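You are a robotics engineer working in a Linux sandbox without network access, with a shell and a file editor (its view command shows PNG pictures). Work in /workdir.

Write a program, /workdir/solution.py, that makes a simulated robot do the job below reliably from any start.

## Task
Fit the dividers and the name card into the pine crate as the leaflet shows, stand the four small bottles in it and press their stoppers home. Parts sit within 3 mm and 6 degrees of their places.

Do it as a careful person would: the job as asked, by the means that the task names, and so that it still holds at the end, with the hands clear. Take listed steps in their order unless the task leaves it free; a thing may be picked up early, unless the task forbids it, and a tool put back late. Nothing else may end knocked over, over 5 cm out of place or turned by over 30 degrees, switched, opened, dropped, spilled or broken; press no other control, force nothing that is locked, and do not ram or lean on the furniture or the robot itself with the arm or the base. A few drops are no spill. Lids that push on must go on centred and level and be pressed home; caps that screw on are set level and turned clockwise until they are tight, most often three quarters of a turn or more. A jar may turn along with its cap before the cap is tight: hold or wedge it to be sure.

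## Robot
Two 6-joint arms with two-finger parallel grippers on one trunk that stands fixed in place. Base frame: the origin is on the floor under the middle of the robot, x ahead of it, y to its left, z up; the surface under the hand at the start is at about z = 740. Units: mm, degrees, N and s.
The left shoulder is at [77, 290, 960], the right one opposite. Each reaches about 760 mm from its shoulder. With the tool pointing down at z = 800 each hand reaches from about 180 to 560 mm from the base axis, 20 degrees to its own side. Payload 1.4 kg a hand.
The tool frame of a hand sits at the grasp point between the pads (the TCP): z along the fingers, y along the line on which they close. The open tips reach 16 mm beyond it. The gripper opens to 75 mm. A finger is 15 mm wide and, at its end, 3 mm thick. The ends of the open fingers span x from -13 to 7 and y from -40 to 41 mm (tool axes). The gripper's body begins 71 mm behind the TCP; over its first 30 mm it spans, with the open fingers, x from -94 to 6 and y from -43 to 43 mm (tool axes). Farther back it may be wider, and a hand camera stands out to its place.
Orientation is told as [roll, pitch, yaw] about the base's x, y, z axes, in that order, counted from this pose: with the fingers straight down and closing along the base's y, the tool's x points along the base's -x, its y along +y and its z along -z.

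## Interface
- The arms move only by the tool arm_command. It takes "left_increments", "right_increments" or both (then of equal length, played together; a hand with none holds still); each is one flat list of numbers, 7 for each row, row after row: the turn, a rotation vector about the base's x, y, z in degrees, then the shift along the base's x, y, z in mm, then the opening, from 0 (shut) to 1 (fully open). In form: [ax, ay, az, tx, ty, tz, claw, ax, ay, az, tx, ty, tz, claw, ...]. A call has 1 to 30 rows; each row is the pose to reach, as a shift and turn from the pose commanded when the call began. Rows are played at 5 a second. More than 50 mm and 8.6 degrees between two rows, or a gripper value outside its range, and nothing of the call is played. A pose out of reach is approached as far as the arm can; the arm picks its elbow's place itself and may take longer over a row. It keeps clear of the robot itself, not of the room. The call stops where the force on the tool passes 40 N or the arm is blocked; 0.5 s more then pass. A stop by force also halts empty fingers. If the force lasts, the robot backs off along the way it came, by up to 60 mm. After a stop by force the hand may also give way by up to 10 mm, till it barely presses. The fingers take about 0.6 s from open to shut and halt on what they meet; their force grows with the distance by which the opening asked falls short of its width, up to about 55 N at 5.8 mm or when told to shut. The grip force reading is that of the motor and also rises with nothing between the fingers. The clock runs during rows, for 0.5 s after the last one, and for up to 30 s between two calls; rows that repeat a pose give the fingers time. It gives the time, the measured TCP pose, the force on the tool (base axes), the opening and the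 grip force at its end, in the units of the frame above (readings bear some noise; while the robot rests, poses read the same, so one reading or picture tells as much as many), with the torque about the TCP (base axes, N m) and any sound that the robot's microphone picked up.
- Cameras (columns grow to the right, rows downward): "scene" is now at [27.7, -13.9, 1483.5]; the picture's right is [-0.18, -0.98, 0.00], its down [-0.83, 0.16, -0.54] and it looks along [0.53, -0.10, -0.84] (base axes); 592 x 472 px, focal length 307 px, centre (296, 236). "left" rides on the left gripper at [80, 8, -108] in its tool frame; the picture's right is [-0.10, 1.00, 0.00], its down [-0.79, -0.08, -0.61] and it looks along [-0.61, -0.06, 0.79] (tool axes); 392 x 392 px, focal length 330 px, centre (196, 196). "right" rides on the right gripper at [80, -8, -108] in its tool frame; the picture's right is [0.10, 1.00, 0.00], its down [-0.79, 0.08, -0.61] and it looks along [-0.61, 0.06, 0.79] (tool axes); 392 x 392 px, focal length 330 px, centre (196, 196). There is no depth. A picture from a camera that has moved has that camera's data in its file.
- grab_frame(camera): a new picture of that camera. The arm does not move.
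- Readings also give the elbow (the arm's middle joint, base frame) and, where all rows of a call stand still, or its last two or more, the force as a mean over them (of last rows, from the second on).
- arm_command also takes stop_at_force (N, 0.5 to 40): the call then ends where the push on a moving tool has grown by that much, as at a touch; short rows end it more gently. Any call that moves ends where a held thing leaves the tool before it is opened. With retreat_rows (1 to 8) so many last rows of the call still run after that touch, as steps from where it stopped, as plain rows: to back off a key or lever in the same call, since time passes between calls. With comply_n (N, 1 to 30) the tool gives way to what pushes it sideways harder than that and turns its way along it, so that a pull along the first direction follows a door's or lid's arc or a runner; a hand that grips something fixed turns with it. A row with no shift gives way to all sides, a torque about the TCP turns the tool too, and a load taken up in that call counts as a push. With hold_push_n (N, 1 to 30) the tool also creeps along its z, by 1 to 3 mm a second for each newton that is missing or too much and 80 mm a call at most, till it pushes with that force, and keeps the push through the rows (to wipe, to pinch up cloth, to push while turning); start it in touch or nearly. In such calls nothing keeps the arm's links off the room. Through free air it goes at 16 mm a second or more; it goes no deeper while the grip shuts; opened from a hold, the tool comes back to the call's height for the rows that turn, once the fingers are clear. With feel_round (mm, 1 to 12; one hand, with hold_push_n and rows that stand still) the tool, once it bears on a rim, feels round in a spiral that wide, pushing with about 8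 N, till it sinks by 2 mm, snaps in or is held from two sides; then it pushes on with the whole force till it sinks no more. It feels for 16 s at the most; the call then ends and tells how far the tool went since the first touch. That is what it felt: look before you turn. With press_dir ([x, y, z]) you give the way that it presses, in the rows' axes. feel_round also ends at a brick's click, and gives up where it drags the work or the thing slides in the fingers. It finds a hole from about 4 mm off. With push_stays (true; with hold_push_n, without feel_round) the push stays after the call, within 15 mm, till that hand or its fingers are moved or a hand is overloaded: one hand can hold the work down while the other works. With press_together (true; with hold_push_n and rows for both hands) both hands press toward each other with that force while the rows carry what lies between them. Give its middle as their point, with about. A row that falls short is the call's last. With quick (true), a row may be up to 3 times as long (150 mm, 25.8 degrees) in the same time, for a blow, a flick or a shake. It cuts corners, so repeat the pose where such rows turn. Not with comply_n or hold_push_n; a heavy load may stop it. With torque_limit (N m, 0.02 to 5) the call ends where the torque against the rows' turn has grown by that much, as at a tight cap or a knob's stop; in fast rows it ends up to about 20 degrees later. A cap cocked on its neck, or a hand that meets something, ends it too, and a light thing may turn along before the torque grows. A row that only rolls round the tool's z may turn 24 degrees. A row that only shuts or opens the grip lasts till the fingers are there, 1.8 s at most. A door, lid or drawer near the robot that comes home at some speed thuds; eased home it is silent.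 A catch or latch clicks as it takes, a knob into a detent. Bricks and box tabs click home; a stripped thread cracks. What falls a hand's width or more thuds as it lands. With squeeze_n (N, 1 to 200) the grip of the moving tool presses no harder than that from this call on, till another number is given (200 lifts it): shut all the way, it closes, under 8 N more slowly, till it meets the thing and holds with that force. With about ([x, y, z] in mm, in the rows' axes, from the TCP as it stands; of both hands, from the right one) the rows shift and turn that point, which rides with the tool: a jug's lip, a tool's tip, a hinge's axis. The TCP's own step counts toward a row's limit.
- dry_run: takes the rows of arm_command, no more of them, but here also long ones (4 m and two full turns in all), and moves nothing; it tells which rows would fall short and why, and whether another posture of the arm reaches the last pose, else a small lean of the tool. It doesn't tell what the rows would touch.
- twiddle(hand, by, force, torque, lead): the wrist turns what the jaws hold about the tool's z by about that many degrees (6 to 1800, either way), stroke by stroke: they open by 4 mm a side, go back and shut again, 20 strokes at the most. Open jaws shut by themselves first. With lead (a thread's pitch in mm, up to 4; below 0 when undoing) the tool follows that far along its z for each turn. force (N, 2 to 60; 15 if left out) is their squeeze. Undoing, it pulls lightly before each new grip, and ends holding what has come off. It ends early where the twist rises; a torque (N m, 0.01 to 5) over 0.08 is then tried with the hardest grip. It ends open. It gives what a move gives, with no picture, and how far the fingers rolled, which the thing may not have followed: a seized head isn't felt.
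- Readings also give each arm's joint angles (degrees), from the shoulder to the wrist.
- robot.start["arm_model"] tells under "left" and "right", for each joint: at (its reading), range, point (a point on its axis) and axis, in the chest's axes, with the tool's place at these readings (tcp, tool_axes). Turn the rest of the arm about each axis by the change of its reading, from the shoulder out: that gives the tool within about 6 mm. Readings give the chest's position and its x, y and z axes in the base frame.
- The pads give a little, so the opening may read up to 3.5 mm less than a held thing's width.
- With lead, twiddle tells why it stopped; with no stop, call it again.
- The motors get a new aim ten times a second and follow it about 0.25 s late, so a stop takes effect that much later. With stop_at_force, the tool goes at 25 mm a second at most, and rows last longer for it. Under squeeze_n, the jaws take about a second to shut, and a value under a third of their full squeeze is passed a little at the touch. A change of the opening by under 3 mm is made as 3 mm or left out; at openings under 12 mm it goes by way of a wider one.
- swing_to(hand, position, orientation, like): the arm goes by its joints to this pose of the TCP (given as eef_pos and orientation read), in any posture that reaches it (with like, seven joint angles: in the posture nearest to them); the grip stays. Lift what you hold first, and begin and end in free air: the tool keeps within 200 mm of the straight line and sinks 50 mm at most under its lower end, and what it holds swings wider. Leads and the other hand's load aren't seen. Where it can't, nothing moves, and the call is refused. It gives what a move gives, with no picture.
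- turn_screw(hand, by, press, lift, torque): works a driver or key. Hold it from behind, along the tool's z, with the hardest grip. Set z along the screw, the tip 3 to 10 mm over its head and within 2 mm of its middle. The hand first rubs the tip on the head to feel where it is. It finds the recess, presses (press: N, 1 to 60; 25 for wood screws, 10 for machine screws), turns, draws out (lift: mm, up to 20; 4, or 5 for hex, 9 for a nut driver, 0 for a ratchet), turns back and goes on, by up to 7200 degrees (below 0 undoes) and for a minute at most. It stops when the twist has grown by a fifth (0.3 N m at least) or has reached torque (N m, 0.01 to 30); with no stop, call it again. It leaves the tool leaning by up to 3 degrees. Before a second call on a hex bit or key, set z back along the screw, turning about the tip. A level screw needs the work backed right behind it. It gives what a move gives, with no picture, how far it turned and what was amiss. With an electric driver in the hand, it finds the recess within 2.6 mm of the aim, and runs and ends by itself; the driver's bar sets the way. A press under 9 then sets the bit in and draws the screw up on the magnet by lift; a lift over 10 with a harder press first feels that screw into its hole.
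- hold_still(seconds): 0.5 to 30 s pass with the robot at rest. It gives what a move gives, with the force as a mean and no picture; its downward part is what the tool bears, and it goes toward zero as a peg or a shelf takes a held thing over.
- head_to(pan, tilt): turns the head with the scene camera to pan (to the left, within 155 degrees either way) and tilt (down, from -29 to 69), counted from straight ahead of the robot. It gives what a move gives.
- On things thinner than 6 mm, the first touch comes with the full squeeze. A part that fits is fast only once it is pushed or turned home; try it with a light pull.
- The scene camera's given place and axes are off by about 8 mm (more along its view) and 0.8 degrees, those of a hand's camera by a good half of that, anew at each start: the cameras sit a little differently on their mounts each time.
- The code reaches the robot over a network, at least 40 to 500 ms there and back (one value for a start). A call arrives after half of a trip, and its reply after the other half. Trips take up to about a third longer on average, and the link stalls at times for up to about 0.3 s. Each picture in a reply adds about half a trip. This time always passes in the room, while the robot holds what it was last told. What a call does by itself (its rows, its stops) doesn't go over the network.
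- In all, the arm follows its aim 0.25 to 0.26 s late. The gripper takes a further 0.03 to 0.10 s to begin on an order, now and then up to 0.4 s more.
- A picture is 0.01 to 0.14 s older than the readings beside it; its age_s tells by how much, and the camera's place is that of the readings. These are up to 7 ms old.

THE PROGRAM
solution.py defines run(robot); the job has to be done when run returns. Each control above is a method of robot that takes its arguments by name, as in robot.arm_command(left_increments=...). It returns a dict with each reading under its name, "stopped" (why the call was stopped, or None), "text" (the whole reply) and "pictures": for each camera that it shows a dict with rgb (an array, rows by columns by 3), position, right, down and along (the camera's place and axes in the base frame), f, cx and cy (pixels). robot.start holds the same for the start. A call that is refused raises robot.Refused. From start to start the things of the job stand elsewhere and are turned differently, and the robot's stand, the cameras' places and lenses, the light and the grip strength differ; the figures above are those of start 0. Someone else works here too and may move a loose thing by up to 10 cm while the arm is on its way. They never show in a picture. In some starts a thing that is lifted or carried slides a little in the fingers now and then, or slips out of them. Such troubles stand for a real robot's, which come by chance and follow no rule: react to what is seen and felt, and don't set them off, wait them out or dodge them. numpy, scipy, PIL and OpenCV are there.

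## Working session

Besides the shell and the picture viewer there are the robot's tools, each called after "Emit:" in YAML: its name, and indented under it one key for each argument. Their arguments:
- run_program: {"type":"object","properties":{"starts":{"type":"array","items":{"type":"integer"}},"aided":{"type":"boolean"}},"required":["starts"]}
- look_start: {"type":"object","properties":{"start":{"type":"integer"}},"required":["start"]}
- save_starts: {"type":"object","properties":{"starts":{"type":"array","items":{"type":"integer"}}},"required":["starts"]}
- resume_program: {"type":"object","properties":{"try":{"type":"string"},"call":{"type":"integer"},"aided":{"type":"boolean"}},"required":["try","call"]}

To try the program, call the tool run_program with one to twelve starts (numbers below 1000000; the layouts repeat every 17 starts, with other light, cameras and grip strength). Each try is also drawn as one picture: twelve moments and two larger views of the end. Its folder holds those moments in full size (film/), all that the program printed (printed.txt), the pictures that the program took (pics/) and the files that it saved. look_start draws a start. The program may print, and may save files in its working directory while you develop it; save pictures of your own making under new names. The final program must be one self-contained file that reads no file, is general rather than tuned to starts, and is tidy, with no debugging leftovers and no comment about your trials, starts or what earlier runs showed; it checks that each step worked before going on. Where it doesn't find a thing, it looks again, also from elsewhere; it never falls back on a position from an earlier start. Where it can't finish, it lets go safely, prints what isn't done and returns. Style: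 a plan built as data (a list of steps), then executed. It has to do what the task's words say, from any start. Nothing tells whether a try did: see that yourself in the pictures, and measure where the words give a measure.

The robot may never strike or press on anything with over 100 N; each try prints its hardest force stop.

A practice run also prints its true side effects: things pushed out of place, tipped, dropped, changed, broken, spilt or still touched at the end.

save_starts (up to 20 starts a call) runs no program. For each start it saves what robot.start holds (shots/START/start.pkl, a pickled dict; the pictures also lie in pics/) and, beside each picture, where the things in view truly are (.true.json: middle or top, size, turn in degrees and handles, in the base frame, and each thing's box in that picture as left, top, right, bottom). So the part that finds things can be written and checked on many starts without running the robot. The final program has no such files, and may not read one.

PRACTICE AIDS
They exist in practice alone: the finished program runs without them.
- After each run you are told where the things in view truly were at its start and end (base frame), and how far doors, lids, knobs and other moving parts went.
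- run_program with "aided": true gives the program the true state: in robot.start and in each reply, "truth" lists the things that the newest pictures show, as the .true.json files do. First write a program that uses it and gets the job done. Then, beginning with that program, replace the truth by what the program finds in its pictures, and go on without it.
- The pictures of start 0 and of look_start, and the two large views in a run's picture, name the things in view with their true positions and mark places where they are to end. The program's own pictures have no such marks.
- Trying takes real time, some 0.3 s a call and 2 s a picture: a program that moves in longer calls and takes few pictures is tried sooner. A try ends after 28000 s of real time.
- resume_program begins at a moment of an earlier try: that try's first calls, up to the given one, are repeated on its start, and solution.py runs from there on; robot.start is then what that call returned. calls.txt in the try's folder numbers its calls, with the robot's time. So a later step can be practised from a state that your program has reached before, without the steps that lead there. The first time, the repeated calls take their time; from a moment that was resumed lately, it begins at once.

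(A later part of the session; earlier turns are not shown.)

Emit:
run_program:
  starts: [69,70,76,82,83,68,72,74,77,78]
  aided: true

```text
start 69: the program ran to its end; ended at 1865 s after 763 calls; force stops 0; side effects: none; picture: runs/011_start69/film.png
truly, at the start (base frame, mm): long divider middle [515.0, 270.0, 786.0], turned -90.0 degrees; short divider middle [605.0, 270.0, 786.0], turned -90.0 degrees; name card middle [435.0, 270.0, 775.0], turned -90.0 degrees; small rhubarb wine bottle middle [609.0, -189.0, 844.0], turned 137.0 degrees; small rhubarb wine bottle middle [407.0, 69.0, 844.0], turned 144.0 degrees; small rhubarb wine bottle middle [590.0, -269.0, 844.0], turned 85.0 degrees; small rhubarb wine bottle middle [646.0, 8.0, 844.0], turned 74.0 degrees; cork stopper middle [404.0, -395.0, 755.0], turned 65.0 degrees; cork stopper middle [421.0, -330.0, 764.0], turned -15.0 degrees; cork stopper middle [386.0, -158.0, 764.0], turned 135.0 degrees; cork stopper middle [496.0, -97.0, 764.0], turned -137.0 degrees
truly, at the end (base frame, mm): long divider middle [536.0, 40.0, 794.0], turned -90.0 degrees; short divider middle [536.0, 40.0, 794.0], turned 0.0 degrees; name card middle [465.0, 40.0, 820.0], turned -90.0 degrees; small rhubarb wine bottle middle [504.0, 75.0, 852.0], turned 176.0 degrees; small rhubarb wine bottle middle [566.0, 7.0, 852.0], turned 126.0 degrees; small rhubarb wine bottle middle [507.0, 6.0, 852.0], turned 115.0 degrees; small rhubarb wine bottle middle [566.0, 74.0, 852.0], turned 77.0 degrees; cork stopper middle [504.0, 75.0, 945.0], turned 155.0 degrees; cork stopper middle [421.0, -330.0, 764.0], turned -15.0 degrees; cork stopper middle [566.0, 7.0, 945.0], turned 142.0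 degrees; cork stopper middle [566.0, 74.0, 945.0], turned -166.0 degrees
Trouble in 'put in the stopper of the front right bottle': the stopper is not where it was seen
Trouble in 'put in the stopper of the front right bottle': found no part that could be brought there
Trouble in 'put in the stopper of the front right bottle': found no part that could be brought there
Trouble in 'put in the stopper of the front right bottle': found no part that could be brought there
Trouble in 'put in the stopper of the front right bottle': found no part that could be brought there
Trouble in 'put in the stopper of the front right bottle': found no part that could be brought there
Trouble in 'put in the stopper of the front right bottle': found no part that could be brought there
Trouble in 'put in the stopper of the front right bottle': found no part that could be brought there
Not done: put in the stopper of the front right bottle; press home the stopper of the front right bottle; look over the bottles
calls 764 sim 1864.9 real 2260 cpu 268

start 70: the program ran to its end; ended at 468 s after 213 calls; force stops 0; side effects: none; picture: runs/011_start70/film.png
truly, at the start (base frame, mm): long divider middle [515.0, 370.0, 786.0], turned -90.0 degrees; short divider middle [605.0, 370.0, 786.0], turned -90.0 degrees; name card middle [435.0, 370.0, 775.0], turned -90.0 degrees; small rhubarb wine bottle middle [508.0, -92.0, 844.0], turned 90.0 degrees; small rhubarb wine bottle middle [391.0, -381.0, 765.0], turned 178.0 degrees; small rhubarb wine bottle middle [579.0, -184.0, 844.0], turned -111.0 degrees; small rhubarb wine bottle middle [600.0, -100.0, 844.0], turned -77.0 degrees; cork stopper middle [662.0, 16.0, 764.0], turned -36.0 degrees; cork stopper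 middle [482.0, -294.0, 755.0], turned -111.0 degrees; cork stopper middle [591.0, -24.0, 764.0], turned -87.0 degrees; cork stopper middle [533.0, -301.0, 755.0], turned -102.0 degrees; pine bottle crate middle [530.0, 140.0, 784.0], turned -90.0 degrees; green work board middle [535.0, 140.0, 752.0], turned -90.0 degrees
truly, at the end (base frame, mm): long divider middle [534.0, 139.0, 794.0], turned 90.0 degrees; short divider middle [429.0, -41.0, 786.0], turned 89.0 degrees; name card middle [435.0, 370.0, 775.0], turned -90.0 degrees; small rhubarb wine bottle middle [508.0, -92.0, 844.0], turned 90.0 degrees; small rhubarb wine bottle middle [391.0, -381.0, 765.0], turned 178.0 degrees; small rhubarb wine bottle middle [579.0, -184.0, 844.0], turned -111.0 degrees; small rhubarb wine bottle middle [600.0, -100.0, 844.0], turned -77.0 degrees; cork stopper middle [662.0, 16.0, 764.0], turned -36.0 degrees; cork stopper middle [482.0, -294.0, 755.0], turned -111.0 degrees; cork stopper middle [591.0, -24.0, 764.0], turned -87.0 degrees; cork stopper middle [533.0, -301.0, 755.0], turned -102.0 degrees
Trouble in 'fit the short divider': the short divider could not be made out
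Trouble in 'fit the short divider': the short divider could not be made out
Trouble in 'fit the short divider': the short divider could not be made out
Trouble in 'fit the short divider': the short divider could not be made out
Trouble in 'fit the short divider': the short divider could not be made out
Trouble in 'fit the short divider': the short divider could not be made out
Trouble in 'fit the short divider': the short divider could not be made out
Trouble in 'fit the short divider': the short divider could not be made out
Not done: fit the short divider; fit the name card; stand the back left bottle in the crate; stand the back right bottle in the crate; stand the front left bottle in the crate; stand the front right bottle in the crate; put in the stopper of the back left bottle; press home the stopper of the back left bottle; put in the stopper of the back right bottle; press home the stopper of the back right bottle; put in the stopper of the front left bottle; press home the stopper of the front left bottle; put in the stopper of the front right bottle; press home the stopper of the front right bottle; look over the bottles
calls 214 sim 468.3 real 811 cpu 64

start 76: the program ran to its end; ended at 1672 s after 788 calls; force stops 0; side effects: none; picture: runs/011_start76/film.png
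truly, at the start (base frame, mm): long divider middle [515.0, 370.0, 786.0], turned -90.0 degrees; short divider middle [605.0, 370.0, 786.0], turned -90.0 degrees; name card middle [435.0, 370.0, 775.0], turned -90.0 degrees; small rhubarb wine bottle middle [654.0, -51.0, 844.0], turned 171.0 degrees; small rhubarb wine bottle middle [589.0, -202.0, 844.0], turned -30.0 degrees; small rhubarb wine bottle middle [390.0, 157.0, 844.0], turned 42.0 degrees; small rhubarb wine bottle middle [384.0, -208.0, 844.0], turned 101.0 degrees; cork stopper middle [423.0, -100.0, 764.0], turned -61.0 degrees; cork stopper middle [403.0, -34.0, 764.0], turned -11.0 degrees; cork stopper middle [604.0, -135.0, 764.0], turned 113.0 degrees; cork stopper middle [522.0, -302.0, 755.0], turned -3.0 degrees
truly, at the end (base frame, mm): long divider middle [536.0, 140.0, 794.0], turned -90.0 degrees; short divider middle [535.0, 140.0, 794.0], turned 180.0 degrees; name card middle [464.0, 141.0, 820.0], turned -90.0 degrees; small rhubarb wine bottle middle [566.0, 104.0, 852.0], turned -174.0 degrees; small rhubarb wine bottle middle [504.0, 105.0, 852.0], turned 6.0 degrees; small rhubarb wine bottle middle [565.0, 175.0, 852.0], turned 60.0 degrees; small rhubarb wine bottle middle [504.0, 175.0, 852.0], turned 151.0 degrees; cork stopper middle [566.0, 104.0, 945.0], turned -24.0 degrees; cork stopper middle [565.0, 175.0, 945.0], turned 16.0 degrees; cork stopper middle [504.0, 175.0, 945.0], turned 138.0 degrees; cork stopper middle [504.0, 105.0, 945.0], turned 37.0 degrees
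Trouble in 'stand the front right bottle in the crate': the right arm was stopped: stopped in row 8 (right hand): the held thing left the tool; the commanded pose is now the measured one
Trouble in 'stand the front right bottle in the crate': the right arm was stopped: stopped in row 16 (right hand): the held thing left the tool; the commanded pose is now the measured one
The crate is complete.
calls 789 sim 1671.7 real 2363 cpu 102

start 82: the program ran to its end; ended at 1168 s after 508 calls; force stops 0; side effects: none; picture: runs/011_start82/film.png
truly, at the start (base frame, mm): long divider middle [515.0, 220.0, 786.0], turned -90.0 degrees; short divider middle [605.0, 220.0, 786.0], turned -90.0 degrees; name card middle [435.0, 220.0, 775.0], turned -90.0 degrees; small rhubarb wine bottle middle [381.0, -319.0, 844.0], turned 103.0 degrees; small rhubarb wine bottle middle [409.0, -446.0, 835.0], turned 153.0 degrees; small rhubarb wine bottle middle [662.0, -118.0, 844.0], turned -88.0 degrees; small rhubarb wine bottle middle [654.0, -252.0, 844.0], turned 8.0 degrees; cork stopper middle [380.0, -253.0, 764.0], turned 126.0 degrees; cork stopper middle [585.0, -288.0, 764.0], turned 39.0 degrees; cork stopper middle [485.0, -242.0, 764.0], turned -37.0 degrees; cork stopper middle [455.0, -149.0, 764.0], turned 130.0 degrees; pine bottle crate middle [530.0, -10.0, 784.0], turned -90.0 degrees; green work board middle [535.0, -10.0, 752.0], turned -90.0 degrees
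truly, at the end (base frame, mm): long divider middle [536.0, -10.0, 794.0], turned -90.0 degrees; short divider middle [535.0, -10.0, 794.0], turned 0.0 degrees; name card middle [465.0, -10.0, 820.0], turned -90.0 degrees; small rhubarb wine bottle middle [565.0, -44.0, 852.0], turned 135.0 degrees; small rhubarb wine bottle middle [504.0, -45.0, 852.0], turned -156.0 degrees; small rhubarb wine bottle middle [566.0, 26.0, 852.0], turned -78.0 degrees; small rhubarb wine bottle middle [506.0, 24.0, 852.0], turned 38.0 degrees; cork stopper middle [565.0, -44.0, 945.0], turned 146.0 degrees; cork stopper middle [504.0, -45.0, 945.0], turned 68.0 degrees; cork stopper middle [506.0, 24.0, 945.0], turned -6.0 degrees; cork stopper middle [566.0, 26.0, 945.0], turned 140.0 degrees
Trouble in 'stand the back left bottle in the crate': the right arm was stopped: stopped in row 8 (right hand): the held thing left the tool; the commanded pose is now the measured one
Trouble in 'stand the front right bottle in the crate': found no part that could be brought there
The crate is complete.
calls 509 sim 1168.3 real 1698 cpu 67

start 83: the program ran to its end; ended at 1619 s after 691 calls; force stops 0; side effects: none; picture: runs/011_start83/film.png
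truly, at the start (base frame, mm): long divider middle [515.0, 370.0, 786.0], turned -90.0 degrees; short divider middle [605.0, 370.0, 786.0], turned -90.0 degrees; name card middle [435.0, 370.0, 775.0], turned -90.0 degrees; small rhubarb wine bottle middle [485.0, 23.0, 844.0], turned 11.0 degrees; small rhubarb wine bottle middle [398.0, -230.0, 844.0], turned 130.0 degrees; small rhubarb wine bottle middle [659.0, 128.0, 844.0], turned 147.0 degrees; small rhubarb wine bottle middle [623.0, -236.0, 844.0], turned -166.0 degrees; cork stopper middle [616.0, -3.0, 764.0], turned -74.0 degrees; cork stopper middle [419.0, -46.0, 764.0], turned 21.0 degrees; cork stopper middle [399.0, 37.0, 764.0], turned 150.0 degrees; cork stopper middle [518.0, -81.0, 764.0], turned -47.0 degrees; pine bottle crate middle [530.0, 140.0, 784.0], turned -90.0 degrees; green work board middle [535.0, 140.0, 752.0], turned -90.0 degrees
truly, at the end (base frame, mm): long divider middle [535.0, 140.0, 794.0], turned 90.0 degrees; short divider middle [535.0, 140.0, 794.0], turned 180.0 degrees; name card middle [465.0, 141.0, 820.0], turned -90.0 degrees; small rhubarb wine bottle middle [566.0, 174.0, 852.0], turned 30.0 degrees; small rhubarb wine bottle middle [506.0, 174.0, 852.0], turned -169.0 degrees; small rhubarb wine bottle middle [566.0, 106.0, 852.0], turned 156.0 degrees; small rhubarb wine bottle middle [506.0, 104.0, 852.0], turned -145.0 degrees; cork stopper middle [506.0, 104.0, 945.0], turned -97.0 degrees; cork stopper middle [566.0, 106.0, 945.0], turned 40.0 degrees; cork stopper middle [566.0, 174.0, 945.0], turned 178.0 degrees; cork stopper middle [506.0, 174.0, 945.0], turned -27.0 degrees
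Trouble in 'fit the short divider': the short divider caught on an edge
Trouble in 'fit the short divider': the short divider caught on an edge
The crate is complete.
calls 692 sim 1618.8 real 2286 cpu 92

start 68: the program ran to its end; ended at 1530 s after 686 calls; force stops 0; side effects: none; picture: runs/011_start68/film.png
truly, at the start (base frame, mm): long divider middle [465.0, 270.0, 786.0], turned -90.0 degrees; short divider middle [555.0, 270.0, 786.0], turned -90.0 degrees; name card middle [385.0, 270.0, 775.0], turned -90.0 degrees; small rhubarb wine bottle middle [353.0, -196.0, 844.0], turned 67.0 degrees; small rhubarb wine bottle middle [329.0, -327.0, 844.0], turned -106.0 degrees; small rhubarb wine bottle middle [617.0, -68.0, 844.0], turned -83.0 degrees; small rhubarb wine bottle middle [363.0, 12.0, 844.0], turned -163.0 degrees; cork stopper middle [454.0, -141.0, 764.0], turned -155.0 degrees; cork stopper middle [570.0, -337.0, 764.0], turned -75.0 degrees; cork stopper middle [488.0, -329.0, 764.0], turned -140.0 degrees; cork stopper middle [580.0, -263.0, 764.0], turned 100.0 degrees; pine bottle crate middle [480.0, 40.0, 784.0], turned -90.0 degrees; green work board middle [485.0, 40.0, 752.0], turned -90.0 degrees
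truly, at the end (base frame, mm): long divider middle [485.0, 40.0, 794.0], turned -90.0 degrees; short divider middle [485.0, 40.0, 794.0], turned 0.0 degrees; name card middle [414.0, 40.0, 820.0], turned -90.0 degrees; small rhubarb wine bottle middle [516.0, 74.0, 852.0], turned 86.0 degrees; small rhubarb wine bottle middle [454.0, 6.0, 852.0], turned -66.0 degrees; small rhubarb wine bottle middle [455.0, 73.0, 852.0], turned -63.0 degrees; small rhubarb wine bottle middle [516.0, 6.0, 852.0], turned 154.0 degrees; cork stopper middle [516.0, 74.0, 945.0], turned -136.0 degrees; cork stopper middle [455.0, 73.0, 945.0], turned -28.0 degrees; cork stopper middle [516.0, 6.0, 945.0], turned -99.0 degrees; cork stopper middle [454.0, 6.0, 945.0], turned 84.0 degrees
Trouble in 'stand the front left bottle in the crate': no free way for the right arm
Trouble in 'put in the stopper of the back right bottle': the stopper is not where it was seen
The crate is complete.
calls 687 sim 1529.6 real 2141 cpu 114

start 72: the program ran to its end; ended at 1297 s after 580 calls; force stops 0; side effects: none; picture: runs/011_start72/film.png
truly, at the start (base frame, mm): long divider middle [465.0, 370.0, 786.0], turned -90.0 degrees; short divider middle [555.0, 370.0, 786.0], turned -90.0 degrees; name card middle [385.0, 370.0, 775.0], turned -90.0 degrees; small rhubarb wine bottle middle [349.0, 81.0, 844.0], turned -81.0 degrees; small rhubarb wine bottle middle [370.0, -299.0, 835.0], turned 65.0 degrees; small rhubarb wine bottle middle [619.0, 65.0, 844.0], turned 79.0 degrees; small rhubarb wine bottle middle [515.0, -142.0, 844.0], turned -67.0 degrees; cork stopper middle [310.0, 7.0, 753.0], turned 144.0 degrees; cork stopper middle [592.0, -13.0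, 764.0], turned -101.0 degrees; cork stopper middle [591.0, -177.0, 764.0], turned -28.0 degrees; cork stopper middle [334.0, -132.0, 764.0], turned 63.0 degrees; pine bottle crate middle [480.0, 140.0, 784.0], turned -90.0 degrees; green work board middle [485.0, 140.0, 752.0], turned -90.0 degrees
truly, at the end (base frame, mm): long divider middle [486.0, 140.0, 794.0], turned 90.0 degrees; short divider middle [485.0, 140.0, 794.0], turned 180.0 degrees; name card middle [415.0, 140.0, 820.0], turned -90.0 degrees; small rhubarb wine bottle middle [515.0, 175.0, 852.0], turned -60.0 degrees; small rhubarb wine bottle middle [455.0, 105.0, 852.0], turned 105.0 degrees; small rhubarb wine bottle middle [515.0, 107.0, 852.0], turned 88.0 degrees; small rhubarb wine bottle middle [455.0, 175.0, 852.0], turned -37.0 degrees; cork stopper middle [455.0, 105.0, 945.0], turned 44.0 degrees; cork stopper middle [515.0, 107.0, 945.0], turned -131.0 degrees; cork stopper middle [455.0, 175.0, 945.0], turned -28.0 degrees; cork stopper middle [515.0, 175.0, 945.0], turned 101.0 degrees
Trouble in 'put in the stopper of the back left bottle': the stopper is not where it was seen
The crate is complete.
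calls 581 sim 1296.7 real 1756 cpu 100

start 74: the program ran to its end; ended at 1313 s after 595 calls; force stops 0; side effects: none; picture: runs/011_start74/film.png
truly, at the start (base frame, mm): long divider middle [465.0, 420.0, 786.0], turned -90.0 degrees; short divider middle [555.0, 420.0, 786.0], turned -90.0 degrees; name card middle [385.0, 420.0, 775.0], turned -90.0 degrees; small rhubarb wine bottle middle [349.0, 179.0, 844.0], turned -143.0 degrees; small rhubarb wine bottle middle [347.0, -341.0, 765.0], turned 2.0 degrees; small rhubarb wine bottle middle [618.0, 172.0, 844.0], turned 17.0 degrees; small rhubarb wine bottle middle [580.0, -114.0, 844.0], turned 49.0 degrees; cork stopper middle [348.0, -21.0, 764.0], turned 171.0 degrees; cork stopper middle [366.0, -98.0, 764.0], turned 26.0 degrees; cork stopper middle [522.0, -278.0, 755.0], turned -136.0 degrees; cork stopper middle [336.0, 76.0, 764.0], turned 119.0 degrees; pine bottle crate middle [480.0, 190.0, 784.0], turned -90.0 degrees; green work board middle [485.0, 190.0, 752.0], turned -90.0 degrees
truly, at the end (base frame, mm): long divider middle [485.0, 190.0, 794.0], turned 90.0 degrees; short divider middle [485.0, 191.0, 794.0], turned 180.0 degrees; name card middle [415.0, 191.0, 820.0], turned -90.0 degrees; small rhubarb wine bottle middle [517.0, 226.0, 852.0], turned -134.0 degrees; small rhubarb wine bottle middle [456.0, 157.0, 852.0], turned 143.0 degrees; small rhubarb wine bottle middle [515.0, 156.0, 852.0], turned 16.0 degrees; small rhubarb wine bottle middle [457.0, 225.0, 852.0], turned 79.0 degrees; cork stopper middle [515.0, 156.0, 945.0], turned -149.0 degrees; cork stopper middle [457.0, 225.0, 945.0], turned 66.0 degrees; cork stopper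 middle [456.0, 157.0, 945.0], turned -62.0 degrees; cork stopper middle [517.0, 226.0, 945.0], turned 149.0 degrees
Trouble in 'put in the stopper of the front right bottle': the stopper is not where it was seen
The crate is complete.
calls 596 sim 1313.3 real 1780 cpu 121

start 77: the program ran to its end; ended at 937 s after 370 calls; force stops 0; side effects: none; picture: runs/011_start77/film.png
truly, at the start (base frame, mm): long divider middle [415.0, 270.0, 786.0], turned -90.0 degrees; short divider middle [505.0, 270.0, 786.0], turned -90.0 degrees; name card middle [335.0, 270.0, 775.0], turned -90.0 degrees; small rhubarb wine bottle middle [291.0, -310.0, 844.0], turned -89.0 degrees; small rhubarb wine bottle middle [278.0, 27.0, 844.0], turned -29.0 degrees; small rhubarb wine bottle middle [490.0, -482.0, 765.0], turned 179.0 degrees; small rhubarb wine bottle middle [491.0, -285.0, 844.0], turned 111.0 degrees; cork stopper middle [533.0, -14.0, 764.0], turned -117.0 degrees; cork stopper middle [322.0, -132.0, 764.0], turned 18.0 degrees; cork stopper middle [482.0, -103.0, 764.0], turned -72.0 degrees; cork stopper middle [271.0, -379.0, 755.0], turned 113.0 degrees; pine bottle crate middle [430.0, 40.0, 784.0], turned -90.0 degrees; green work board middle [435.0, 40.0, 752.0], turned -90.0 degrees
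truly, at the end (base frame, mm): long divider middle [436.0, 40.0, 794.0], turned -90.0 degrees; short divider middle [436.0, 41.0, 794.0], turned 0.0 degrees; name card middle [365.0, 41.0, 820.0], turned -90.0 degrees; small rhubarb wine bottle middle [466.0, 5.0, 852.0], turned -45.0 degrees; small rhubarb wine bottle middle [467.0, 74.0, 852.0], turned 31.0 degrees; small rhubarb wine bottle middle [667.0, -495.0, 765.0], turned 176.0 degrees; small rhubarb wine bottle middle [407.0, 75.0, 852.0], turned 18.0 degrees; cork stopper middle [356.0, -200.0, 764.0], turned -177.0 degrees; cork stopper middle [322.0, -132.0, 764.0], turned 18.0 degrees; cork stopper middle [482.0, -103.0, 764.0], turned -72.0 degrees; cork stopper middle [271.0, -379.0, 755.0], turned 113.0 degrees
Trouble in 'stand the front left bottle in the crate': the bottle is not where it was seen
Trouble in 'stand the front left bottle in the crate': the bottle is not where it was seen
Trouble in 'stand the front right bottle in the crate': found no part that could be brought there
Trouble in 'stand the front right bottle in the crate': found no part that could be brought there
Trouble in 'stand the front right bottle in the crate': found no part that could be brought there
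Trouble in 'stand the front right bottle in the crate': found no part that could be brought there
Trouble in 'stand the front right bottle in the crate': found no part that could be brought there
Trouble in 'stand the front right bottle in the crate': found no part that could be brought there
Trouble in 'stand the front right bottle in the crate': found no part that could be brought there
Trouble in 'stand the front right bottle in the crate': found no part that could be brought there
Not done: stand the front right bottle in the crate; put in the stopper of the back left bottle; press home the stopper of the back left bottle; put in the stopper of the back right bottle; press home the stopper of the back right bottle; put in the stopper of the front left bottle; press home the stopper of the front left bottle; put in the stopper of the front right bottle; press home the stopper of the front right bottle; look over the bottles
calls 371 sim 914.0 real 1329 cpu 107

start 78: the program ran to its end; ended at 1420 s after 599 calls; force stops 0; side effects: none; picture: runs/011_start78/film.png
truly, at the start (base frame, mm): long divider middle [415.0, 320.0, 786.0], turned -90.0 degrees; short divider middle [505.0, 320.0, 786.0], turned -90.0 degrees; name card middle [335.0, 320.0, 775.0], turned -90.0 degrees; small rhubarb wine bottle middle [537.0, -137.0, 844.0], turned 4.0 degrees; small rhubarb wine bottle middle [316.0, -155.0, 844.0], turned 18.0 degrees; small rhubarb wine bottle middle [281.0, 11.0, 844.0], turned -7.0 degrees; small rhubarb wine bottle middle [399.0, -441.0, 765.0], turned 4.0 degrees; cork stopper middle [461.0, -47.0, 764.0], turned -143.0 degrees; cork stopper middle [518.0, -235.0, 764.0], turned -15.0 degrees; cork stopper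 middle [455.0, -174.0, 764.0], turned -101.0 degrees; cork stopper middle [546.0, -78.0, 764.0], turned -87.0 degrees; pine bottle crate middle [430.0, 90.0, 784.0], turned -90.0 degrees; green work board middle [435.0, 90.0, 752.0], turned -90.0 degrees
truly, at the end (base frame, mm): long divider middle [436.0, 90.0, 794.0], turned 90.0 degrees; short divider middle [435.0, 90.0, 794.0], turned 180.0 degrees; name card middle [365.0, 90.0, 820.0], turned -90.0 degrees; small rhubarb wine bottle middle [406.0, 124.0, 852.0], turned 10.0 degrees; small rhubarb wine bottle middle [465.0, 57.0, 852.0], turned 28.0 degrees; small rhubarb wine bottle middle [467.0, 124.0, 852.0], turned 52.0 degrees; small rhubarb wine bottle middle [404.0, 55.0, 852.0], turned 86.0 degrees; cork stopper middle [467.0, 124.0, 945.0], turned 177.0 degrees; cork stopper middle [404.0, 55.0, 945.0], turned 23.0 degrees; cork stopper middle [406.0, 124.0, 945.0], turned -82.0 degrees; cork stopper middle [465.0, 57.0, 945.0], turned -64.0 degrees
The crate is complete.
calls 600 sim 1419.6 real 1952 cpu 85
```

```bash
cd /workdir; cat dev/rd.py; python3 dev/rd.py 011_start70 60 140 | cut -c1-260
```

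```text
"""rd.py run from to [regex]: condensed say.txt"""
import sys,re,glob
f=glob.glob(f'/workdir/runs/{sys.argv[1]}*/say.txt')[0];a,b=int(sys.argv[2]),int(sys.argv[3]);n=0
for l in open(f):
    m=re.match(r'\[(\d+) \d+s\] ',l)
    if m: n=int(m[1]);l=f'{n} '+l[m.end():]
    if not a<=n<=b or (len(sys.argv)>4 and not re.search(sys.argv[4],l)): continue
    l=re.sub(r' trim \[.*?\]| \| crate \[.*','',l.rstrip());l=re.sub(r'-0\.0\b','0.0',l);l=re.sub(r'\.0\b','',l);l=re.sub(r',? +',' ',l).replace("'",'').replace('[ ','[').replace(' ]',']')
    print(l[:230])
61 gauge [short divider] n [[66]] sup [0.9] x [[-0.1 0 0.1 1.4 -1 0.4]]
61 truth short divider [70. 230. 37.] tilt 0 yaw -90 | err [2.6 -1.4 0.4] lean 0.1 yaw 0.1
63 gauge [short divider] n [[66 71]] sup [0.91] x [[-0.1 0 0 -0.1 -0.3 0.2]]
63 truth short divider [70. 230. 37.] tilt 0 yaw -90 | err [2.6 -1.7 0.6] lean 0.1 yaw 0.1
66 closed 5.3 lag [-3.59 0.44 -1.06] off [-6.13 0.79 0.17 0.09 0.04 -1.81]
67 lifted 5.1 [-2.95 -1.17 -3.72]
69 gauge [short divider] n [[7]] sup [0.23] x [[0.3 -0.3 0.1 0 0.2 0.2]]
69 truth short divider [68. 231. 49.] tilt 3 yaw -90 | err [4.6 -2.7 -11.4] lean 0.1 yaw 0.1
70 survey None [(array([614. -106. 749.]) 0 0.7) (array([382. -290. 766.]) 90 0.56) (array([589. -180. 774.]) 90 0.51)]
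70 updated bottle 113
71 look right 15 0.93 [-203. -235. 89.]
74 gauge [short divider crate] n [[22 32] [49 153]] sup [0.31 0.89] x [[0 -0.1 0 4.9 -0.9 -3.3] [-0.1 -0.3 0.2 0.4 2.6 -3.2] [-1.5 2.2 -1.5 2.5 -0.9 3]]
74 RETRY the short divider could not be made out
75 look right 17 0.87 [8. -295. 130.]
78 gauge [short divider crate] n [[18 28] [49 115]] sup [0.31 0.79] x [[-0.1 0.2 -0.2 3.3 -0.5 -1.5] [0.1 -0.3 -0.3 -2.4 -1.6 3] [-1.8 -1.3 -1.5 -3.7 -1 3.6]]
78 RETRY the short divider could not be made out
79 look right 22 0.87 [-139. -258. 136.]
82 gauge [short divider crate] n [[6 43] [56 105]] sup [0.34 0.9] x [[0 0.2 -0.1 2.1 -0.1 -0.6] [-0.1 -0.1 -0.1 -0.1 -0.5 0.5] [0.7 -2.3 0.6 -5.5 0.7 0.7]]
82 RETRY the short divider could not be made out
83 TROUBLE the short divider could not be made out
83 ===== fit the short divider
85 survey None [(array([523. -99. 748.]) 0 0.93) (array([593. -190. 749.]) 0 0.91) (array([614. -106. 749.]) 0 0.8) (array([406. -290. 765.]) 90 0.69)]
85 updated bottle 113
85 survey None [(array([545. -306. 740.]) 0 1) (array([494. -299. 739.]) 0 1) (array([676. 10. 749.]) 0 0.99) (array([604. -30. 749.]) 0 0.99)]
86 gauge [short divider] n [[20]] sup [0.49] x [[-1.3 1.2 -0.8 0.6 -0.8 -1.4]]
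86 truth short divider [8. 0. 115.] tilt 3 yaw 180 | err [-10.2 -1. 19.4] lean 1.6 yaw -88.7
87 look right 19 0.93 [-200. -228. 94.]
91 gauge [short divider crate] n [[25 27] [41 142]] sup [0.31 0.88] x [[0.1 0 -0.1 4.8 -3.6 -3.3] [-0.1 -0.2 0 2 1.2 -3.7] [-0.2 2 -0.1 0.2 -0.2 6.2]]
91 RETRY the short divider could not be made out
92 look right 17 0.8 [19. -268. 175.]
95 gauge [short divider crate] n [[28 16] [40 93]] sup [0.3 0.89] x [[-0.1 0.4 -0.2 -0.9 -0.4 1.8] [0 -0.1 -0.1 -1.9 -2.5 2.5] [-0.2 -2.4 0.6 -3.5 -0.3 -2]]
95 RETRY the short divider could not be made out
96 look right 23 0.87 [-75. -277. 162.]
99 gauge [short divider crate] n [[26 40] [41 98]] sup [0.38 0.9] x [[-0.1 0.6 -0.2 3.2 -2.8 -1.2] [0 -0.3 -0.1 -2.3 -1.6 1.1] [-0.3 -0.2 0.3 -2.5 -0.3 3.7]]
99 RETRY the short divider could not be made out
100 TROUBLE the short divider could not be made out
100 ===== fit the short divider
102 survey None [(array([524. -99. 748.]) 0 0.94) (array([594. -191. 748.]) 0 0.91) (array([614. -106. 749.]) 0 0.8) (array([406. -290. 765.]) 90 0.66)]
102 survey None [(array([545. -305. 740.]) 0 1) (array([494. -298. 739.]) 0 1) (array([678. 10. 748.]) 0 1) (array([604. -30. 749.]) 0 0.99)]
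103 gauge [short divider] n [[26]] sup [0.63] x [[-0.1 0 0.4 -0.5 -0.2 -0.3]]
103 truth short divider [12. -3. 120.] tilt 4 yaw 178 | err [-10.1 1.3 19.1] lean 0.8 yaw -90.4
104 look right 20 0.93 [-188. -210. 115.]
108 gauge [short divider crate] n [[28 35] [40 120]] sup [0.35 0.91] x [[0.1 -0.2 0 3.9 -3.8 -3] [-0.1 -0.2 -0.2 1.7 0.7 0.6] [-0.1 1.7 -0.2 1.1 -0.1 4]]
108 RETRY the short divider could not be made out
109 look right 17 0.87 [-85. -277. 112.]
112 gauge [short divider crate] n [[25 43] [42 115]] sup [0.41 0.8] x [[0 -0.2 -0.2 2.4 -2.9 -1.8] [-0.1 -0.1 0.1 -0.7 1.6 0.3] [-0.2 -2.4 0.1 -5.2 -0.1 1.8]]
112 RETRY the short divider could not be made out
113 look right 25 0.93 [-173. -243. 121.]
116 gauge [short divider crate] n [[28 21] [41 145]] sup [0.28 0.9] x [[0 -0.2 -0.2 1.2 -2.7 -0.8] [0 -0.3 -0.2 0.2 -0.8 -0.3] [-0.1 -2.7 0.2 -4 -0.2 0]]
116 RETRY the short divider could not be made out
117 TROUBLE the short divider could not be made out
117 ===== fit the short divider
119 survey None [(array([524. -99. 748.]) 0 0.93) (array([594. -191. 748.]) 0 0.91) (array([614. -106. 749.]) 0 0.8) (array([406. -290. 765.]) 90 0.66)]
119 survey None [(array([545. -306. 740.]) 0 1) (array([494. -298. 739.]) 0 1) (array([678. 10. 748.]) 0 1) (array([604. -30. 749.]) 0 0.99)]
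120 gauge [short divider] n [[26]] sup [0.63] x [[0 0 0.3 -0.1 -0.2 -0.2]]
120 truth short divider [13. -2. 120.] tilt 4 yaw 179 | err [-11. 1.2 18.6] lean 0.7 yaw -90.2
121 look right 22 0.93 [-172. -253. 89.]
124 gauge [short divider crate] n [[23 36] [48 131]] sup [0.32 0.83] x [[0 -0.4 -0.3 4.3 -4 -3.7] [0 -0.2 -0.1 2 0.4 -2.4] [-0.4 0.1 -0.3 1.4 -0.2 4.9]]
124 RETRY the short divider could not be made out
125 look right 27 0.93 [-211. -211. 93.]
128 gauge [short divider crate] n [[21 50] [59 127]] sup [0.39 0.91] x [[0.1 -0.3 -0.2 3.7 -3.8 -3.3] [-0.1 -0.1 0 2 1.5 -3.1] [-0.3 -0.2 -0.4 1.8 -0.2 4.4]]
128 RETRY the short divider could not be made out
129 look right 18 0.87 [-97. -286. 127.]
132 gauge [short divider crate] n [[22 45] [57 94]] sup [0.41 0.88] x [[0.1 0.2 -0.3 1.4 -2.1 -0.8] [-0.2 -0.2 -0.1 0 -0.7 -0.3] [-0.4 -3.8 0.1 -6.5 -0.4 0.1]]
132 RETRY the short divider could not be made out
133 TROUBLE the short divider could not be made out
133 ===== fit the short divider
135 survey None [(array([523. -99. 748.]) 0 0.93) (array([594. -191. 748.]) 0 0.91) (array([614. -106. 749.]) 0 0.8) (array([406. -290. 765.]) 90 0.66)]
135 survey None [(array([545. -306. 740.]) 0 1) (array([494. -298. 739.]) 0 1) (array([604. -30. 749.]) 0 0.99) (array([677. 10. 748.]) 0 0.99)]
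136 gauge [short divider] n [[24]] sup [0.57] x [[0 -0.4 0.1 0.2 -0.1 -0.4]]
136 truth short divider [9. 0. 111.] tilt 3 yaw 179 | err [-10.3 0.8 19.8] lean 0.3 yaw -90.1
137 look right 19 0.87 [-120. -249. 141.]
140 gauge [short divider crate] n [[25 48] [57 100]] sup [0.41 0.9] x [[0.1 -0.4 -0.2 4.6 -3.7 -3.8] [-0.1 -0.1 -0.2 -0.8 -1.3 0.8] [-0.1 0.4 -0.2 -1 0 4.6]]
140 RETRY the short divider could not be made out
```

```bash
cd /workdir; ls runs/011_start70/dbg | head -20; for s in 69 70 76 82 83; do echo == $s; python3 dev/rd.py 011_start$s 30 140 'closed|lifted|truth short|plan|RETRY|TROUBLE' | grep -A6 'plan short' | cut -c1-200; done; python3 - <<'E'
import cv2,numpy as np
a=[cv2.imread(f'/workdir/runs/011_start70/dbg/{n}.jpg') for n in ('069','086')]
cv2.imwrite('/workdir/v/a.png',cv2.resize(np.hstack([x[:,:784] for x in a]),None,fx=.7,fy=.7,interpolation=cv2.INTER_AREA))
E
```

```text
030.jpg
032.jpg
037.jpg
045.jpg
049.jpg
052.jpg
059.jpg
061.jpg
063.jpg
069.jpg
074.jpg
078.jpg
082.jpg
086.jpg
091.jpg
095.jpg
099.jpg
103.jpg
108.jpg
112.jpg
== 69
75 plan short divider [607. 265. 786.] 0 left tilt 40 [-0. -29. 68.] lean 0 score 11 direct
77 truth short divider [70. 230. 37.] tilt 0 yaw -90 | err [0.5 1.8 -0.2] lean 0.1 yaw 0
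79 truth short divider [70. 230. 37.] tilt 0 yaw -90 | err [0.4 0.7 -1.9] lean 0.4 yaw 0
82 closed 5 lag [-1.95 0.23 -4.36] off [4.08 0.25 -0.08 -2.82 -0.31 -3.44]
83 lifted 4.7 [0.23 -0.28 0.35]
85 truth short divider [70. 227. 69.] tilt 6 yaw -87 | err [1.2 1.6 -1.7] lean 5.1 yaw 3.7
91 truth short divider [-1. 1. 130.] tilt 1 yaw -1 | err [0.5 -0. -0.7] lean 0.6 yaw 89.5
== 70
59 plan short divider [621. 364. 786.] 0 left tilt 40 [-0. 29. 68.] lean 0 score -6 direct
61 truth short divider [70. 230. 37.] tilt 0 yaw -90 | err [2.6 -1.4 0.4] lean 0.1 yaw 0.1
63 truth short divider [70. 230. 37.] tilt 0 yaw -90 | err [2.6 -1.7 0.6] lean 0.1 yaw 0.1
66 closed 5.3 lag [-3.59 0.44 -1.06] off [-6.13 0.79 0.17 0.09 0.04 -1.81]
67 lifted 5.1 [-2.95 -1.17 -3.72]
69 truth short divider [68. 231. 49.] tilt 3 yaw -90 | err [4.6 -2.7 -11.4] lean 0.1 yaw 0.1
74 RETRY the short divider could not be made out
== 76
80 plan short divider [607. 380. 786.] 0 left tilt 30 [-0. 29. 68.] lean 0 score 19 direct
84 truth short divider [70. 230. 37.] tilt 0 yaw -90 | err [0.1 2.6 6.] lean 0.7 yaw 0.5
86 truth short divider [70. 230. 37.] tilt 0 yaw -90 | err [-0.1 2.2 7.1] lean 0.5 yaw 0.4
88 closed 4.6 lag [-1.23 0.17 -2.8] off [-4.16 0.73 0.24 -0.72 2.08 -3.3]
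89 lifted 4.6 [-1.38 -0.14 -4.64]
91 truth short divider [68. 230. 64.] tilt 4 yaw -93 | err [1.1 1.1 8.5] lean 4.2 yaw -2.5
96 truth short divider [2. 2. 126.] tilt 3 yaw -180 | err [0.4 0. -0.1] lean 2.6 yaw -89.4
== 82
60 plan short divider [604. 215. 786.] 0 left tilt 45 [-0. -29. 68.] lean 0 score 17 direct
62 truth short divider [70. 230. 37.] tilt 0 yaw -90 | err [0.9 4.2 -0.5] lean 0.3 yaw 0.4
64 truth short divider [70. 230. 37.] tilt 0 yaw -90 | err [0.8 4. -0.7] lean 1 yaw 0.3
68 closed 4.7 lag [-1.5 -0.18 0.41] off [2.2 0.24 0.22 0.53 0.7 -0.05]
69 lifted 4.7 [-2.01 -1.51 -5.17]
71 truth short divider [70. 229. 64.] tilt 3 yaw -88 | err [0.4 4.1 -1.1] lean 3.1 yaw 2.5
77 truth short divider [-1. 1. 133.] tilt 1 yaw 0 | err [0.3 -0.4 -0.4] lean 0.7 yaw 89.8
== 83
58 plan short divider [608. 367. 786.] 0 left tilt 40 [-0. 29. 68.] lean 0 score 6 direct
61 truth short divider [70. 230. 37.] tilt 0 yaw -90 | err [-1. -2. -0.1] lean 0.2 yaw 0.1
63 truth short divider [70. 230. 37.] tilt 0 yaw -90 | err [-0.8 -0.9 -0.8] lean 0.3 yaw 0.2
65 closed 5.1 lag [-2.91 0.13 0.83] off [-4.69 0.64 -0.2 1. -0.38 -0.08]
66 lifted 4.8 [-0.44 0.15 -0.12]
68 truth short divider [69. 231. 61.] tilt 5 yaw -94 | err [-0.6 2. -0.3] lean 5.1 yaw -3.6
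73 truth short divider [0. 0. 132.] tilt 1 yaw -180 | err [-0.3 -0.1 -0.4] lean 0.4 yaw -89.6
```

View /workdir/v/a.png

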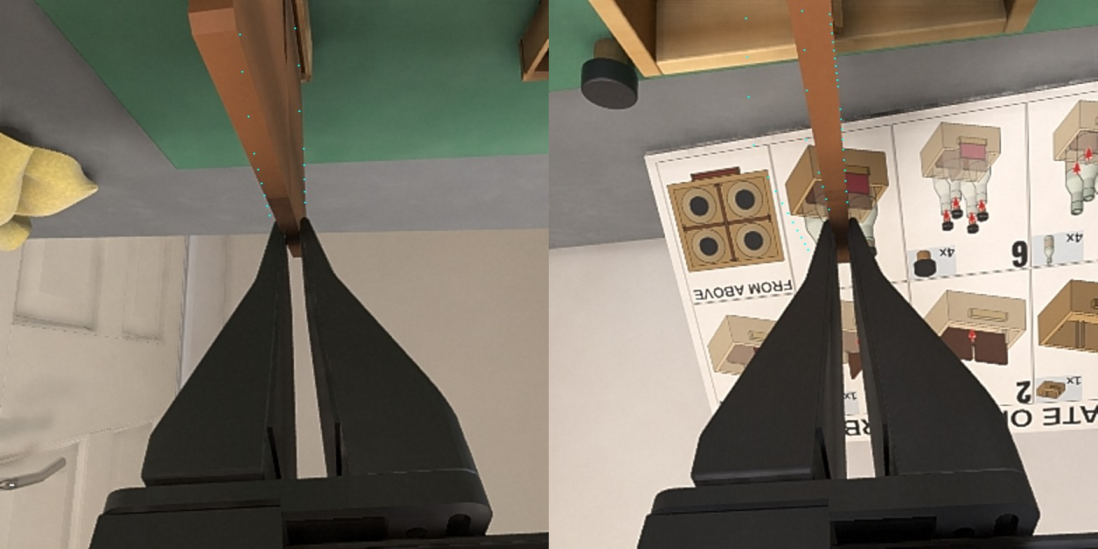

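```bash
cd /workdir; python3 dev/rd.py 011_start77 0 40 'survey|cal' | cut -c1-230; python3 dev/rd.py 011_start77 225 371 '^\d*|.' | grep -v 'aim\|pass lag\|land lag' | cut -c1-200 | awk '{k=$0; sub(/^[0-9]+ /,"",k); if (!(k in s)) {s[k]=1; print}}' | head -90
```

```text
0 ===== map the table and calibrate the hands
6 survey None [(array([492. -284. 749.]) 0 0.95) (array([290. -306. 749.]) 0 0.94) (array([280. 30. 740.]) 0 0.85) (array([490. -386. 765.]) 90 0.62)]
6 survey None [(array([270. -374. 740.]) 0 1) (array([324. -129. 748.]) 0 1) (array([484. -101. 749.]) 0 0.98) (array([260. 63. 740.]) 0 0.81)]
15 cal left [0.97 0.98 1. 0.98]
25 cal right [1. 0.96 1. 0.99]
39 survey None [(array([290. -306. 749.]) 0 0.95) (array([492. -284. 749.]) 0 0.94) (array([280. 30. 750.]) 0 0.83) (array([476. -388. 766.]) 90 0.59)]
227 gauge [bottle bottle crate] n [[111 100 0] [129 16 0] [126 138 0]] sup [0.79 0.83 0.95] x [[0.1 0 0 -0.2 -0.1 0.2] [-0.1 -0.1 0.4 -1.7 1.9 -0.3] [0 0 0 0 0 0] [0 0 0 0.8 1.8 0] [0 0 0 0.4 -0.7 0]]
227 truth bottle [30. -32. 103.] tilt 0 yaw -45 | err [-0.3 -1.3 0.] lean 0 yaw 0.5
227 truth bottle [32. 34. 103.] tilt 0 yaw 31 | err [-0.5 -0.6 -0.] lean 0.1 yaw 0.5
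227 adjust [0.11 -1.58 -0.01] left tilt 25
232 gauge [bottle] n [[127]] sup [0.84] x [[-0.3 0.1 0 1.5 0.2 0.8]]
232 truth bottle [30. -32. 103.] tilt 0 yaw -45 | err [1.2 -0.6 0.8] lean 0.4 yaw 0.5
234 gauge [bottle] n [[127 120]] sup [0.82] x [[-0.2 -0.1 0 0.4 -0.5 -0.1]]
234 truth bottle [30. -32. 103.] tilt 0 yaw -45 | err [1.5 -0.8 0.7] lean 0.5 yaw 0.5
236 closed 26.5 lag [-0.56 -0.23 0.15] off [0.01 -0.15 0.13 -0.45 0.74 0.36]
237 lifted 26.5 [1.22 -1.24 -0.18]
238 gauge [bottle] n [[101]] sup [0.89] x [[-0.3 -0.2 0.2 0.8 -0.2 -0.3]]
238 truth bottle [32. -34. 110.] tilt 0 yaw -45 | err [1.3 -0.2 1.3] lean 0.9 yaw -59.4
242 hover [1.34 -1.34 0.72]
244 release lag [0.36 -1.81 1.52]
247 look left 273 0.76 [-155. -93. 223.]
252 gauge [bottle bottle crate] n [[114 0 0] [88 0 0] [124 0 0]] sup [0.73 0.77 0.98] x [[-0.2 0 0.3 -0.4 0.5 -0.6] [0 0 0 0 0 0] [0 0 0 0 0 0] [0 0 0 -1.7 1.1 0] [0 -0.1 0 0.4 -0.3 0]]
252 truth bottle [31. -35. 103.] tilt 0 yaw -45 | err [-0.8 -0.8 0.] lean 0 yaw 0.5
252 truth bottle [32. 34. 103.] tilt 0 yaw 31 | err [-0.3 -0.7 -0.] lean 0.1 yaw 0.5
252 ===== stand the front left bottle in the crate
252 plan bottle [546. -466. 766.] 90 right tilt 55 [-4. 0. 81.] lean 90 score 17 (array([551. -245. 749.]) 0)
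254 gauge [bottle] n [[41]] sup [0.43] x [[-0.3 0.1 -0.6 6.2 -4.2 0.3]]
254 truth bottle [114. -509. 16.] tilt 90 yaw 151 | err [-6. 1.3 1.1] lean 90 yaw -110.7
254 TROUBLE the bottle is not where it was seen
258 survey None [(array([580. -383. 766.]) 90 0.62) (array([618. -409. 766.]) 90 0.5)]
258 survey None [(array([270. -374. 739.]) 0 1) (array([357. -197. 748.]) 0 1) (array([324. -129. 748.]) 0 1) (array([483. -102. 749.]) 0 0.98) (array([630. -434. 741.]) 0 0.7) (array([517. -429. 739.
258 plan bottle [544. -471. 766.] 90 right tilt 55 [-4. 0. 81.] lean 90 score 17 (array([551. -245. 749.]) 0)
260 gauge [bottle] n [[50]] sup [0.52] x [[0 0 -2.4 10.3 -0.1 0.2]]
260 truth bottle [114. -509. 16.] tilt 90 yaw 151 | err [-1.2 -2.3 0.8] lean 90 yaw -113.2
262 gauge [bottle] n [[50 23]] sup [0.46] x [[-0.1 0.1 -0.1 0.3 0 0.4]]
262 truth bottle [114. -509. 16.] tilt 90 yaw 151 | err [-1.1 -2.2 1.4] lean 89.8 yaw -113.6
265 closed 56.2 lag [1.56 -1.59 1.25] off [0.66 0.23 0.39 0.39 -2.41 0.9]
266 lifted 56.2 [-0.82 1.81 -2.33]
267 gauge [bottle] n [[22]] sup [0.43] x [[0.2 1 -0.1 1.1 -0.2 1]]
267 truth bottle [111. -503. 41.] tilt 90 yaw 146 | err [1.9 -8.2 -23.6] lean 89.8 yaw -113.6
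268 survey None []
271 gauge [bottle] n [[16]] sup [0.32] x [[-0.3 -0.1 0.5 1.2 0 0.7]]
271 truth bottle [232. -535. 16.] tilt 90 yaw 176 | err [-119.1 23.8 1.4] lean 89.8 yaw -113.6
273 down lag [1.82 -0.65 2.51]
274 down lag [3.29 -0.11 5.55]
275 release lag [2.33 -1.06 4.61]
278 plan bottle [553. -246. 844.] 0 right tilt 40 [-2. 0. 180.] lean 0 score 35 direct
281 gauge [bottle] n [[50]] sup [0.36] x [[-0.1 0.1 0 -3 13.7 2.2]]
281 truth bottle [112. -270. 95.] tilt 0 yaw -37 | err [2.7 -17.1 0.] lean 0 yaw 0.5
283 survey None [(array([549. -228. 749.]) 0 0.91)]
283 survey None [(array([270. -374. 740.]) 0 1) (array([357. -197. 748.]) 0 1) (array([324. -129. 748.]) 0 1) (array([483. -102. 749.]) 0 0.98) (array([220. -358. 740.]) 0 0.63) (array([627. -411. 739
283 plan bottle [549. -228. 844.] 0 right tilt 40 [-2. 0. 180.] lean 0 score 35 direct
285 gauge [bottle] n [[119]] sup [0.88] x [[-0.2 -0.3 0 1.1 -0.9 1]]
285 truth bottle [112. -270. 95.] tilt 0 yaw -37 | err [-0.9 -0.5 1.2] lean 0.4 yaw 0.5
287 gauge [bottle] n [[106 124]] sup [0.84] x [[0.3 0.1 0 0.1 0.3 -0.1]]
287 truth bottle [112. -270. 95.] tilt 0 yaw -37 | err [-0.7 -0.7 1.1] lean 0.4 yaw 0.5
289 closed 26.5 lag [-0.21 0.46 -0.24] off [0.14 -0.15 -0.07 -0.63 -0.95 0.2]
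290 lifted 26.5 [-1.38 -0.24 -1.55]
291 gauge [bottle] n [[97]] sup [0.93] x [[0.4 0.2 -0.3 0.1 -0.1 -0.4]]
291 truth bottle [110. -271. 123.] tilt 1 yaw -37 | err [-0.8 -0.9 2.] lean 0.5 yaw 10.5
293 look left 89 0.86 [-117. 267. 220.]
297 gauge [bottle crate] n [[117 85 0] [108 0 0]] sup [0.78 1.] x [[0 0 0.2 -1.6 0.6 -0.2] [0.1 0.1 0 0.4 0.1 0.2] [0 0 0 0 0 0] [-0.3 0.2 0.3 -0.5 0.2 1.1]]
297 truth bottle [-32. 35. 192.] tilt 0 yaw 17 | err [-1.3 1.4 0.5] lean 0.8 yaw 60.1
302 gauge [bottle crate] calm n [[117 83 0] [109 0 0]] sup [0.77 1.] x [[0 0 0 0 0.1 0] [0 0 0 -0.3 0 -0.1] [0 0 0 0 0 0] [0 0 0 0 0 0]]
302 truth bottle [-32. 35. 181.] tilt 1 yaw 17 | err [-0.7 0. 0.5] lean 0.3 yaw 60.2
306 gauge [bottle crate] calm n [[119 86 0] [109 0 0]] sup [0.8 1.] x [[0 0 0 -0.1 -0.1 0] [0 0 0 -0.1 0.2 -0.1] [0 0 0 0 0 0] [0 0 0 -0.1 0 0.1]]
306 truth bottle [-31. 35. 181.] tilt 1 yaw 17 | err [-1.2 0.6 0.8] lean 0.3 yaw 60
310 gauge [bottle crate] calm n [[122 85 0] [109 0 0]] sup [0.79 1.] x [[0 0 0 0 -0.2 0] [0 0 0 -0.4 0.1 -0.1] [0 0 0 0 0 0] [0 0 0 0.1 0 -0.1]]
310 truth bottle [-30. 34. 180.] tilt 1 yaw 17 | err [-1.5 1.2 1.1] lean 0.4 yaw 59.9
319 gauge [bottle crate] calm n [[86 87 0] [116 0 0]] sup [0.8 1.] x [[0 0 0 -0.1 -0.2 0.1] [0 0 0 -0.1 0.1 -0.1] [0 0 0 0 0 0] [0.2 -0.2 -0.2 0.1 0 -0.1]]
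319 truth bottle [-28. 34. 108.] tilt 1 yaw 17 | err [-0.5 1.1 0.2] lean 0.1 yaw 60.1
323 gauge [bottle crate] calm n [[85 87 0] [116 0 0]] sup [0.79 1.] x [[0 0 0 0 -0.1 0] [0 0 0 0.2 0.1 0.1] [0 0 0 0 0 0] [0 0 0 0.1 0 -0.1]]
323 truth bottle [-28. 34. 109.] tilt 0 yaw 17 | err [-0.5 1.3 0.8] lean 0.2 yaw 60.1
327 gauge [bottle crate] calm n [[81 82 0] [116 0 0]] sup [0.75 1.] x [[0 0 0 0.1 0 0] [0 0 0 0.3 0.1 0.1] [0 0 0 0 0 0] [0 -0.1 0 0.1 0 -0.1]]
327 truth bottle [-28. 34. 109.] tilt 1 yaw 17 | err [-0.5 1.2 1.] lean 0.2 yaw 60
329 release lag [0.86 2.69 2.03]
332 look right 169 0.67 [70. -247. 111.]
337 gauge [bottle bottle bottle crate] n [[118 112 0] [94 90 0] [117 40 0] [120 94 0]] sup [0.84 0.75 0.8 0.96] x [[-0.1 -0.3 0.1 -1.3 -0.1 -0.9] [0.1 -0.2 -0.2 -0.7 -0.4 -0.5] [0 0 0 0 0 0] [0 0 0 1.
337 truth bottle [-27. 35. 103.] tilt 0 yaw 18 | err [-0.7 0.4 -0.] lean 0.1 yaw 0.5
337 truth bottle [31. -35. 103.] tilt 0 yaw -45 | err [-1.2 -0.8 -0.] lean 0.1 yaw 0.5
337 truth bottle [32. 34. 103.] tilt 0 yaw 31 | err [-0.5 -0.4 -0.] lean 0.1 yaw 0.5
337 adjust [-2.03 -0.53 0.] left tilt 25
340 gauge [bottle] n [[117]] sup [0.77] x [[0.1 -0.2 0 1.1 0.7 1.6]]
340 truth bottle [-27. 35. 103.] tilt 0 yaw 18 | err [0.1 1. 1.6] lean 0.2 yaw 0.5
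342 gauge [bottle] n [[116 95]] sup [0.7] x [[0.4 -0.3 0 1 1.4 -0.1]]
342 truth bottle [-27. 35. 103.] tilt 0 yaw 18 | err [0.6 1.7 1.6] lean 0.6 yaw 0.5
344 closed 25.4 lag [0.57 -0.67 -0.04] off [-0.11 -0.13 0.05 0.31 0.81 -0.19]
345 lifted 25.4 [0.81 -1.04 -0.73]
346 gauge [bottle] n [[97]] sup [0.87] x [[0 0.1 0 0 -0.1 0.3]]
346 truth bottle [-27. 34. 110.] tilt 0 yaw 18 | err [1. 1.3 1.6] lean 0.4 yaw -19.3
350 hover [1.07 -0.69 -0.36]
352 release lag [-0.03 -1.46 1.55]
355 look left 259 0.81 [83. 221. 151.]
360 gauge [bottle bottle bottle crate] n [[131 111 0] [25 94 0] [103 43 0] [125 93 0]] sup [0.88 0.76 0.87 0.92] x [[0.2 0 -0.1 -1.8 -1.1 0.4] [0 -0.1 0.2 -0.3 0.7 0.1] [0 0 0 0 0 0] [0 0 0 -0.8 -1.1 
360 truth bottle [-28. 35. 103.] tilt 0 yaw 18 | err [-0.6 -0.6 -0.] lean 0 yaw 0.5
360 truth bottle [31. -35. 103.] tilt 0 yaw -45 | err [-1.4 -1.2 -0.] lean 0 yaw 0.5
```

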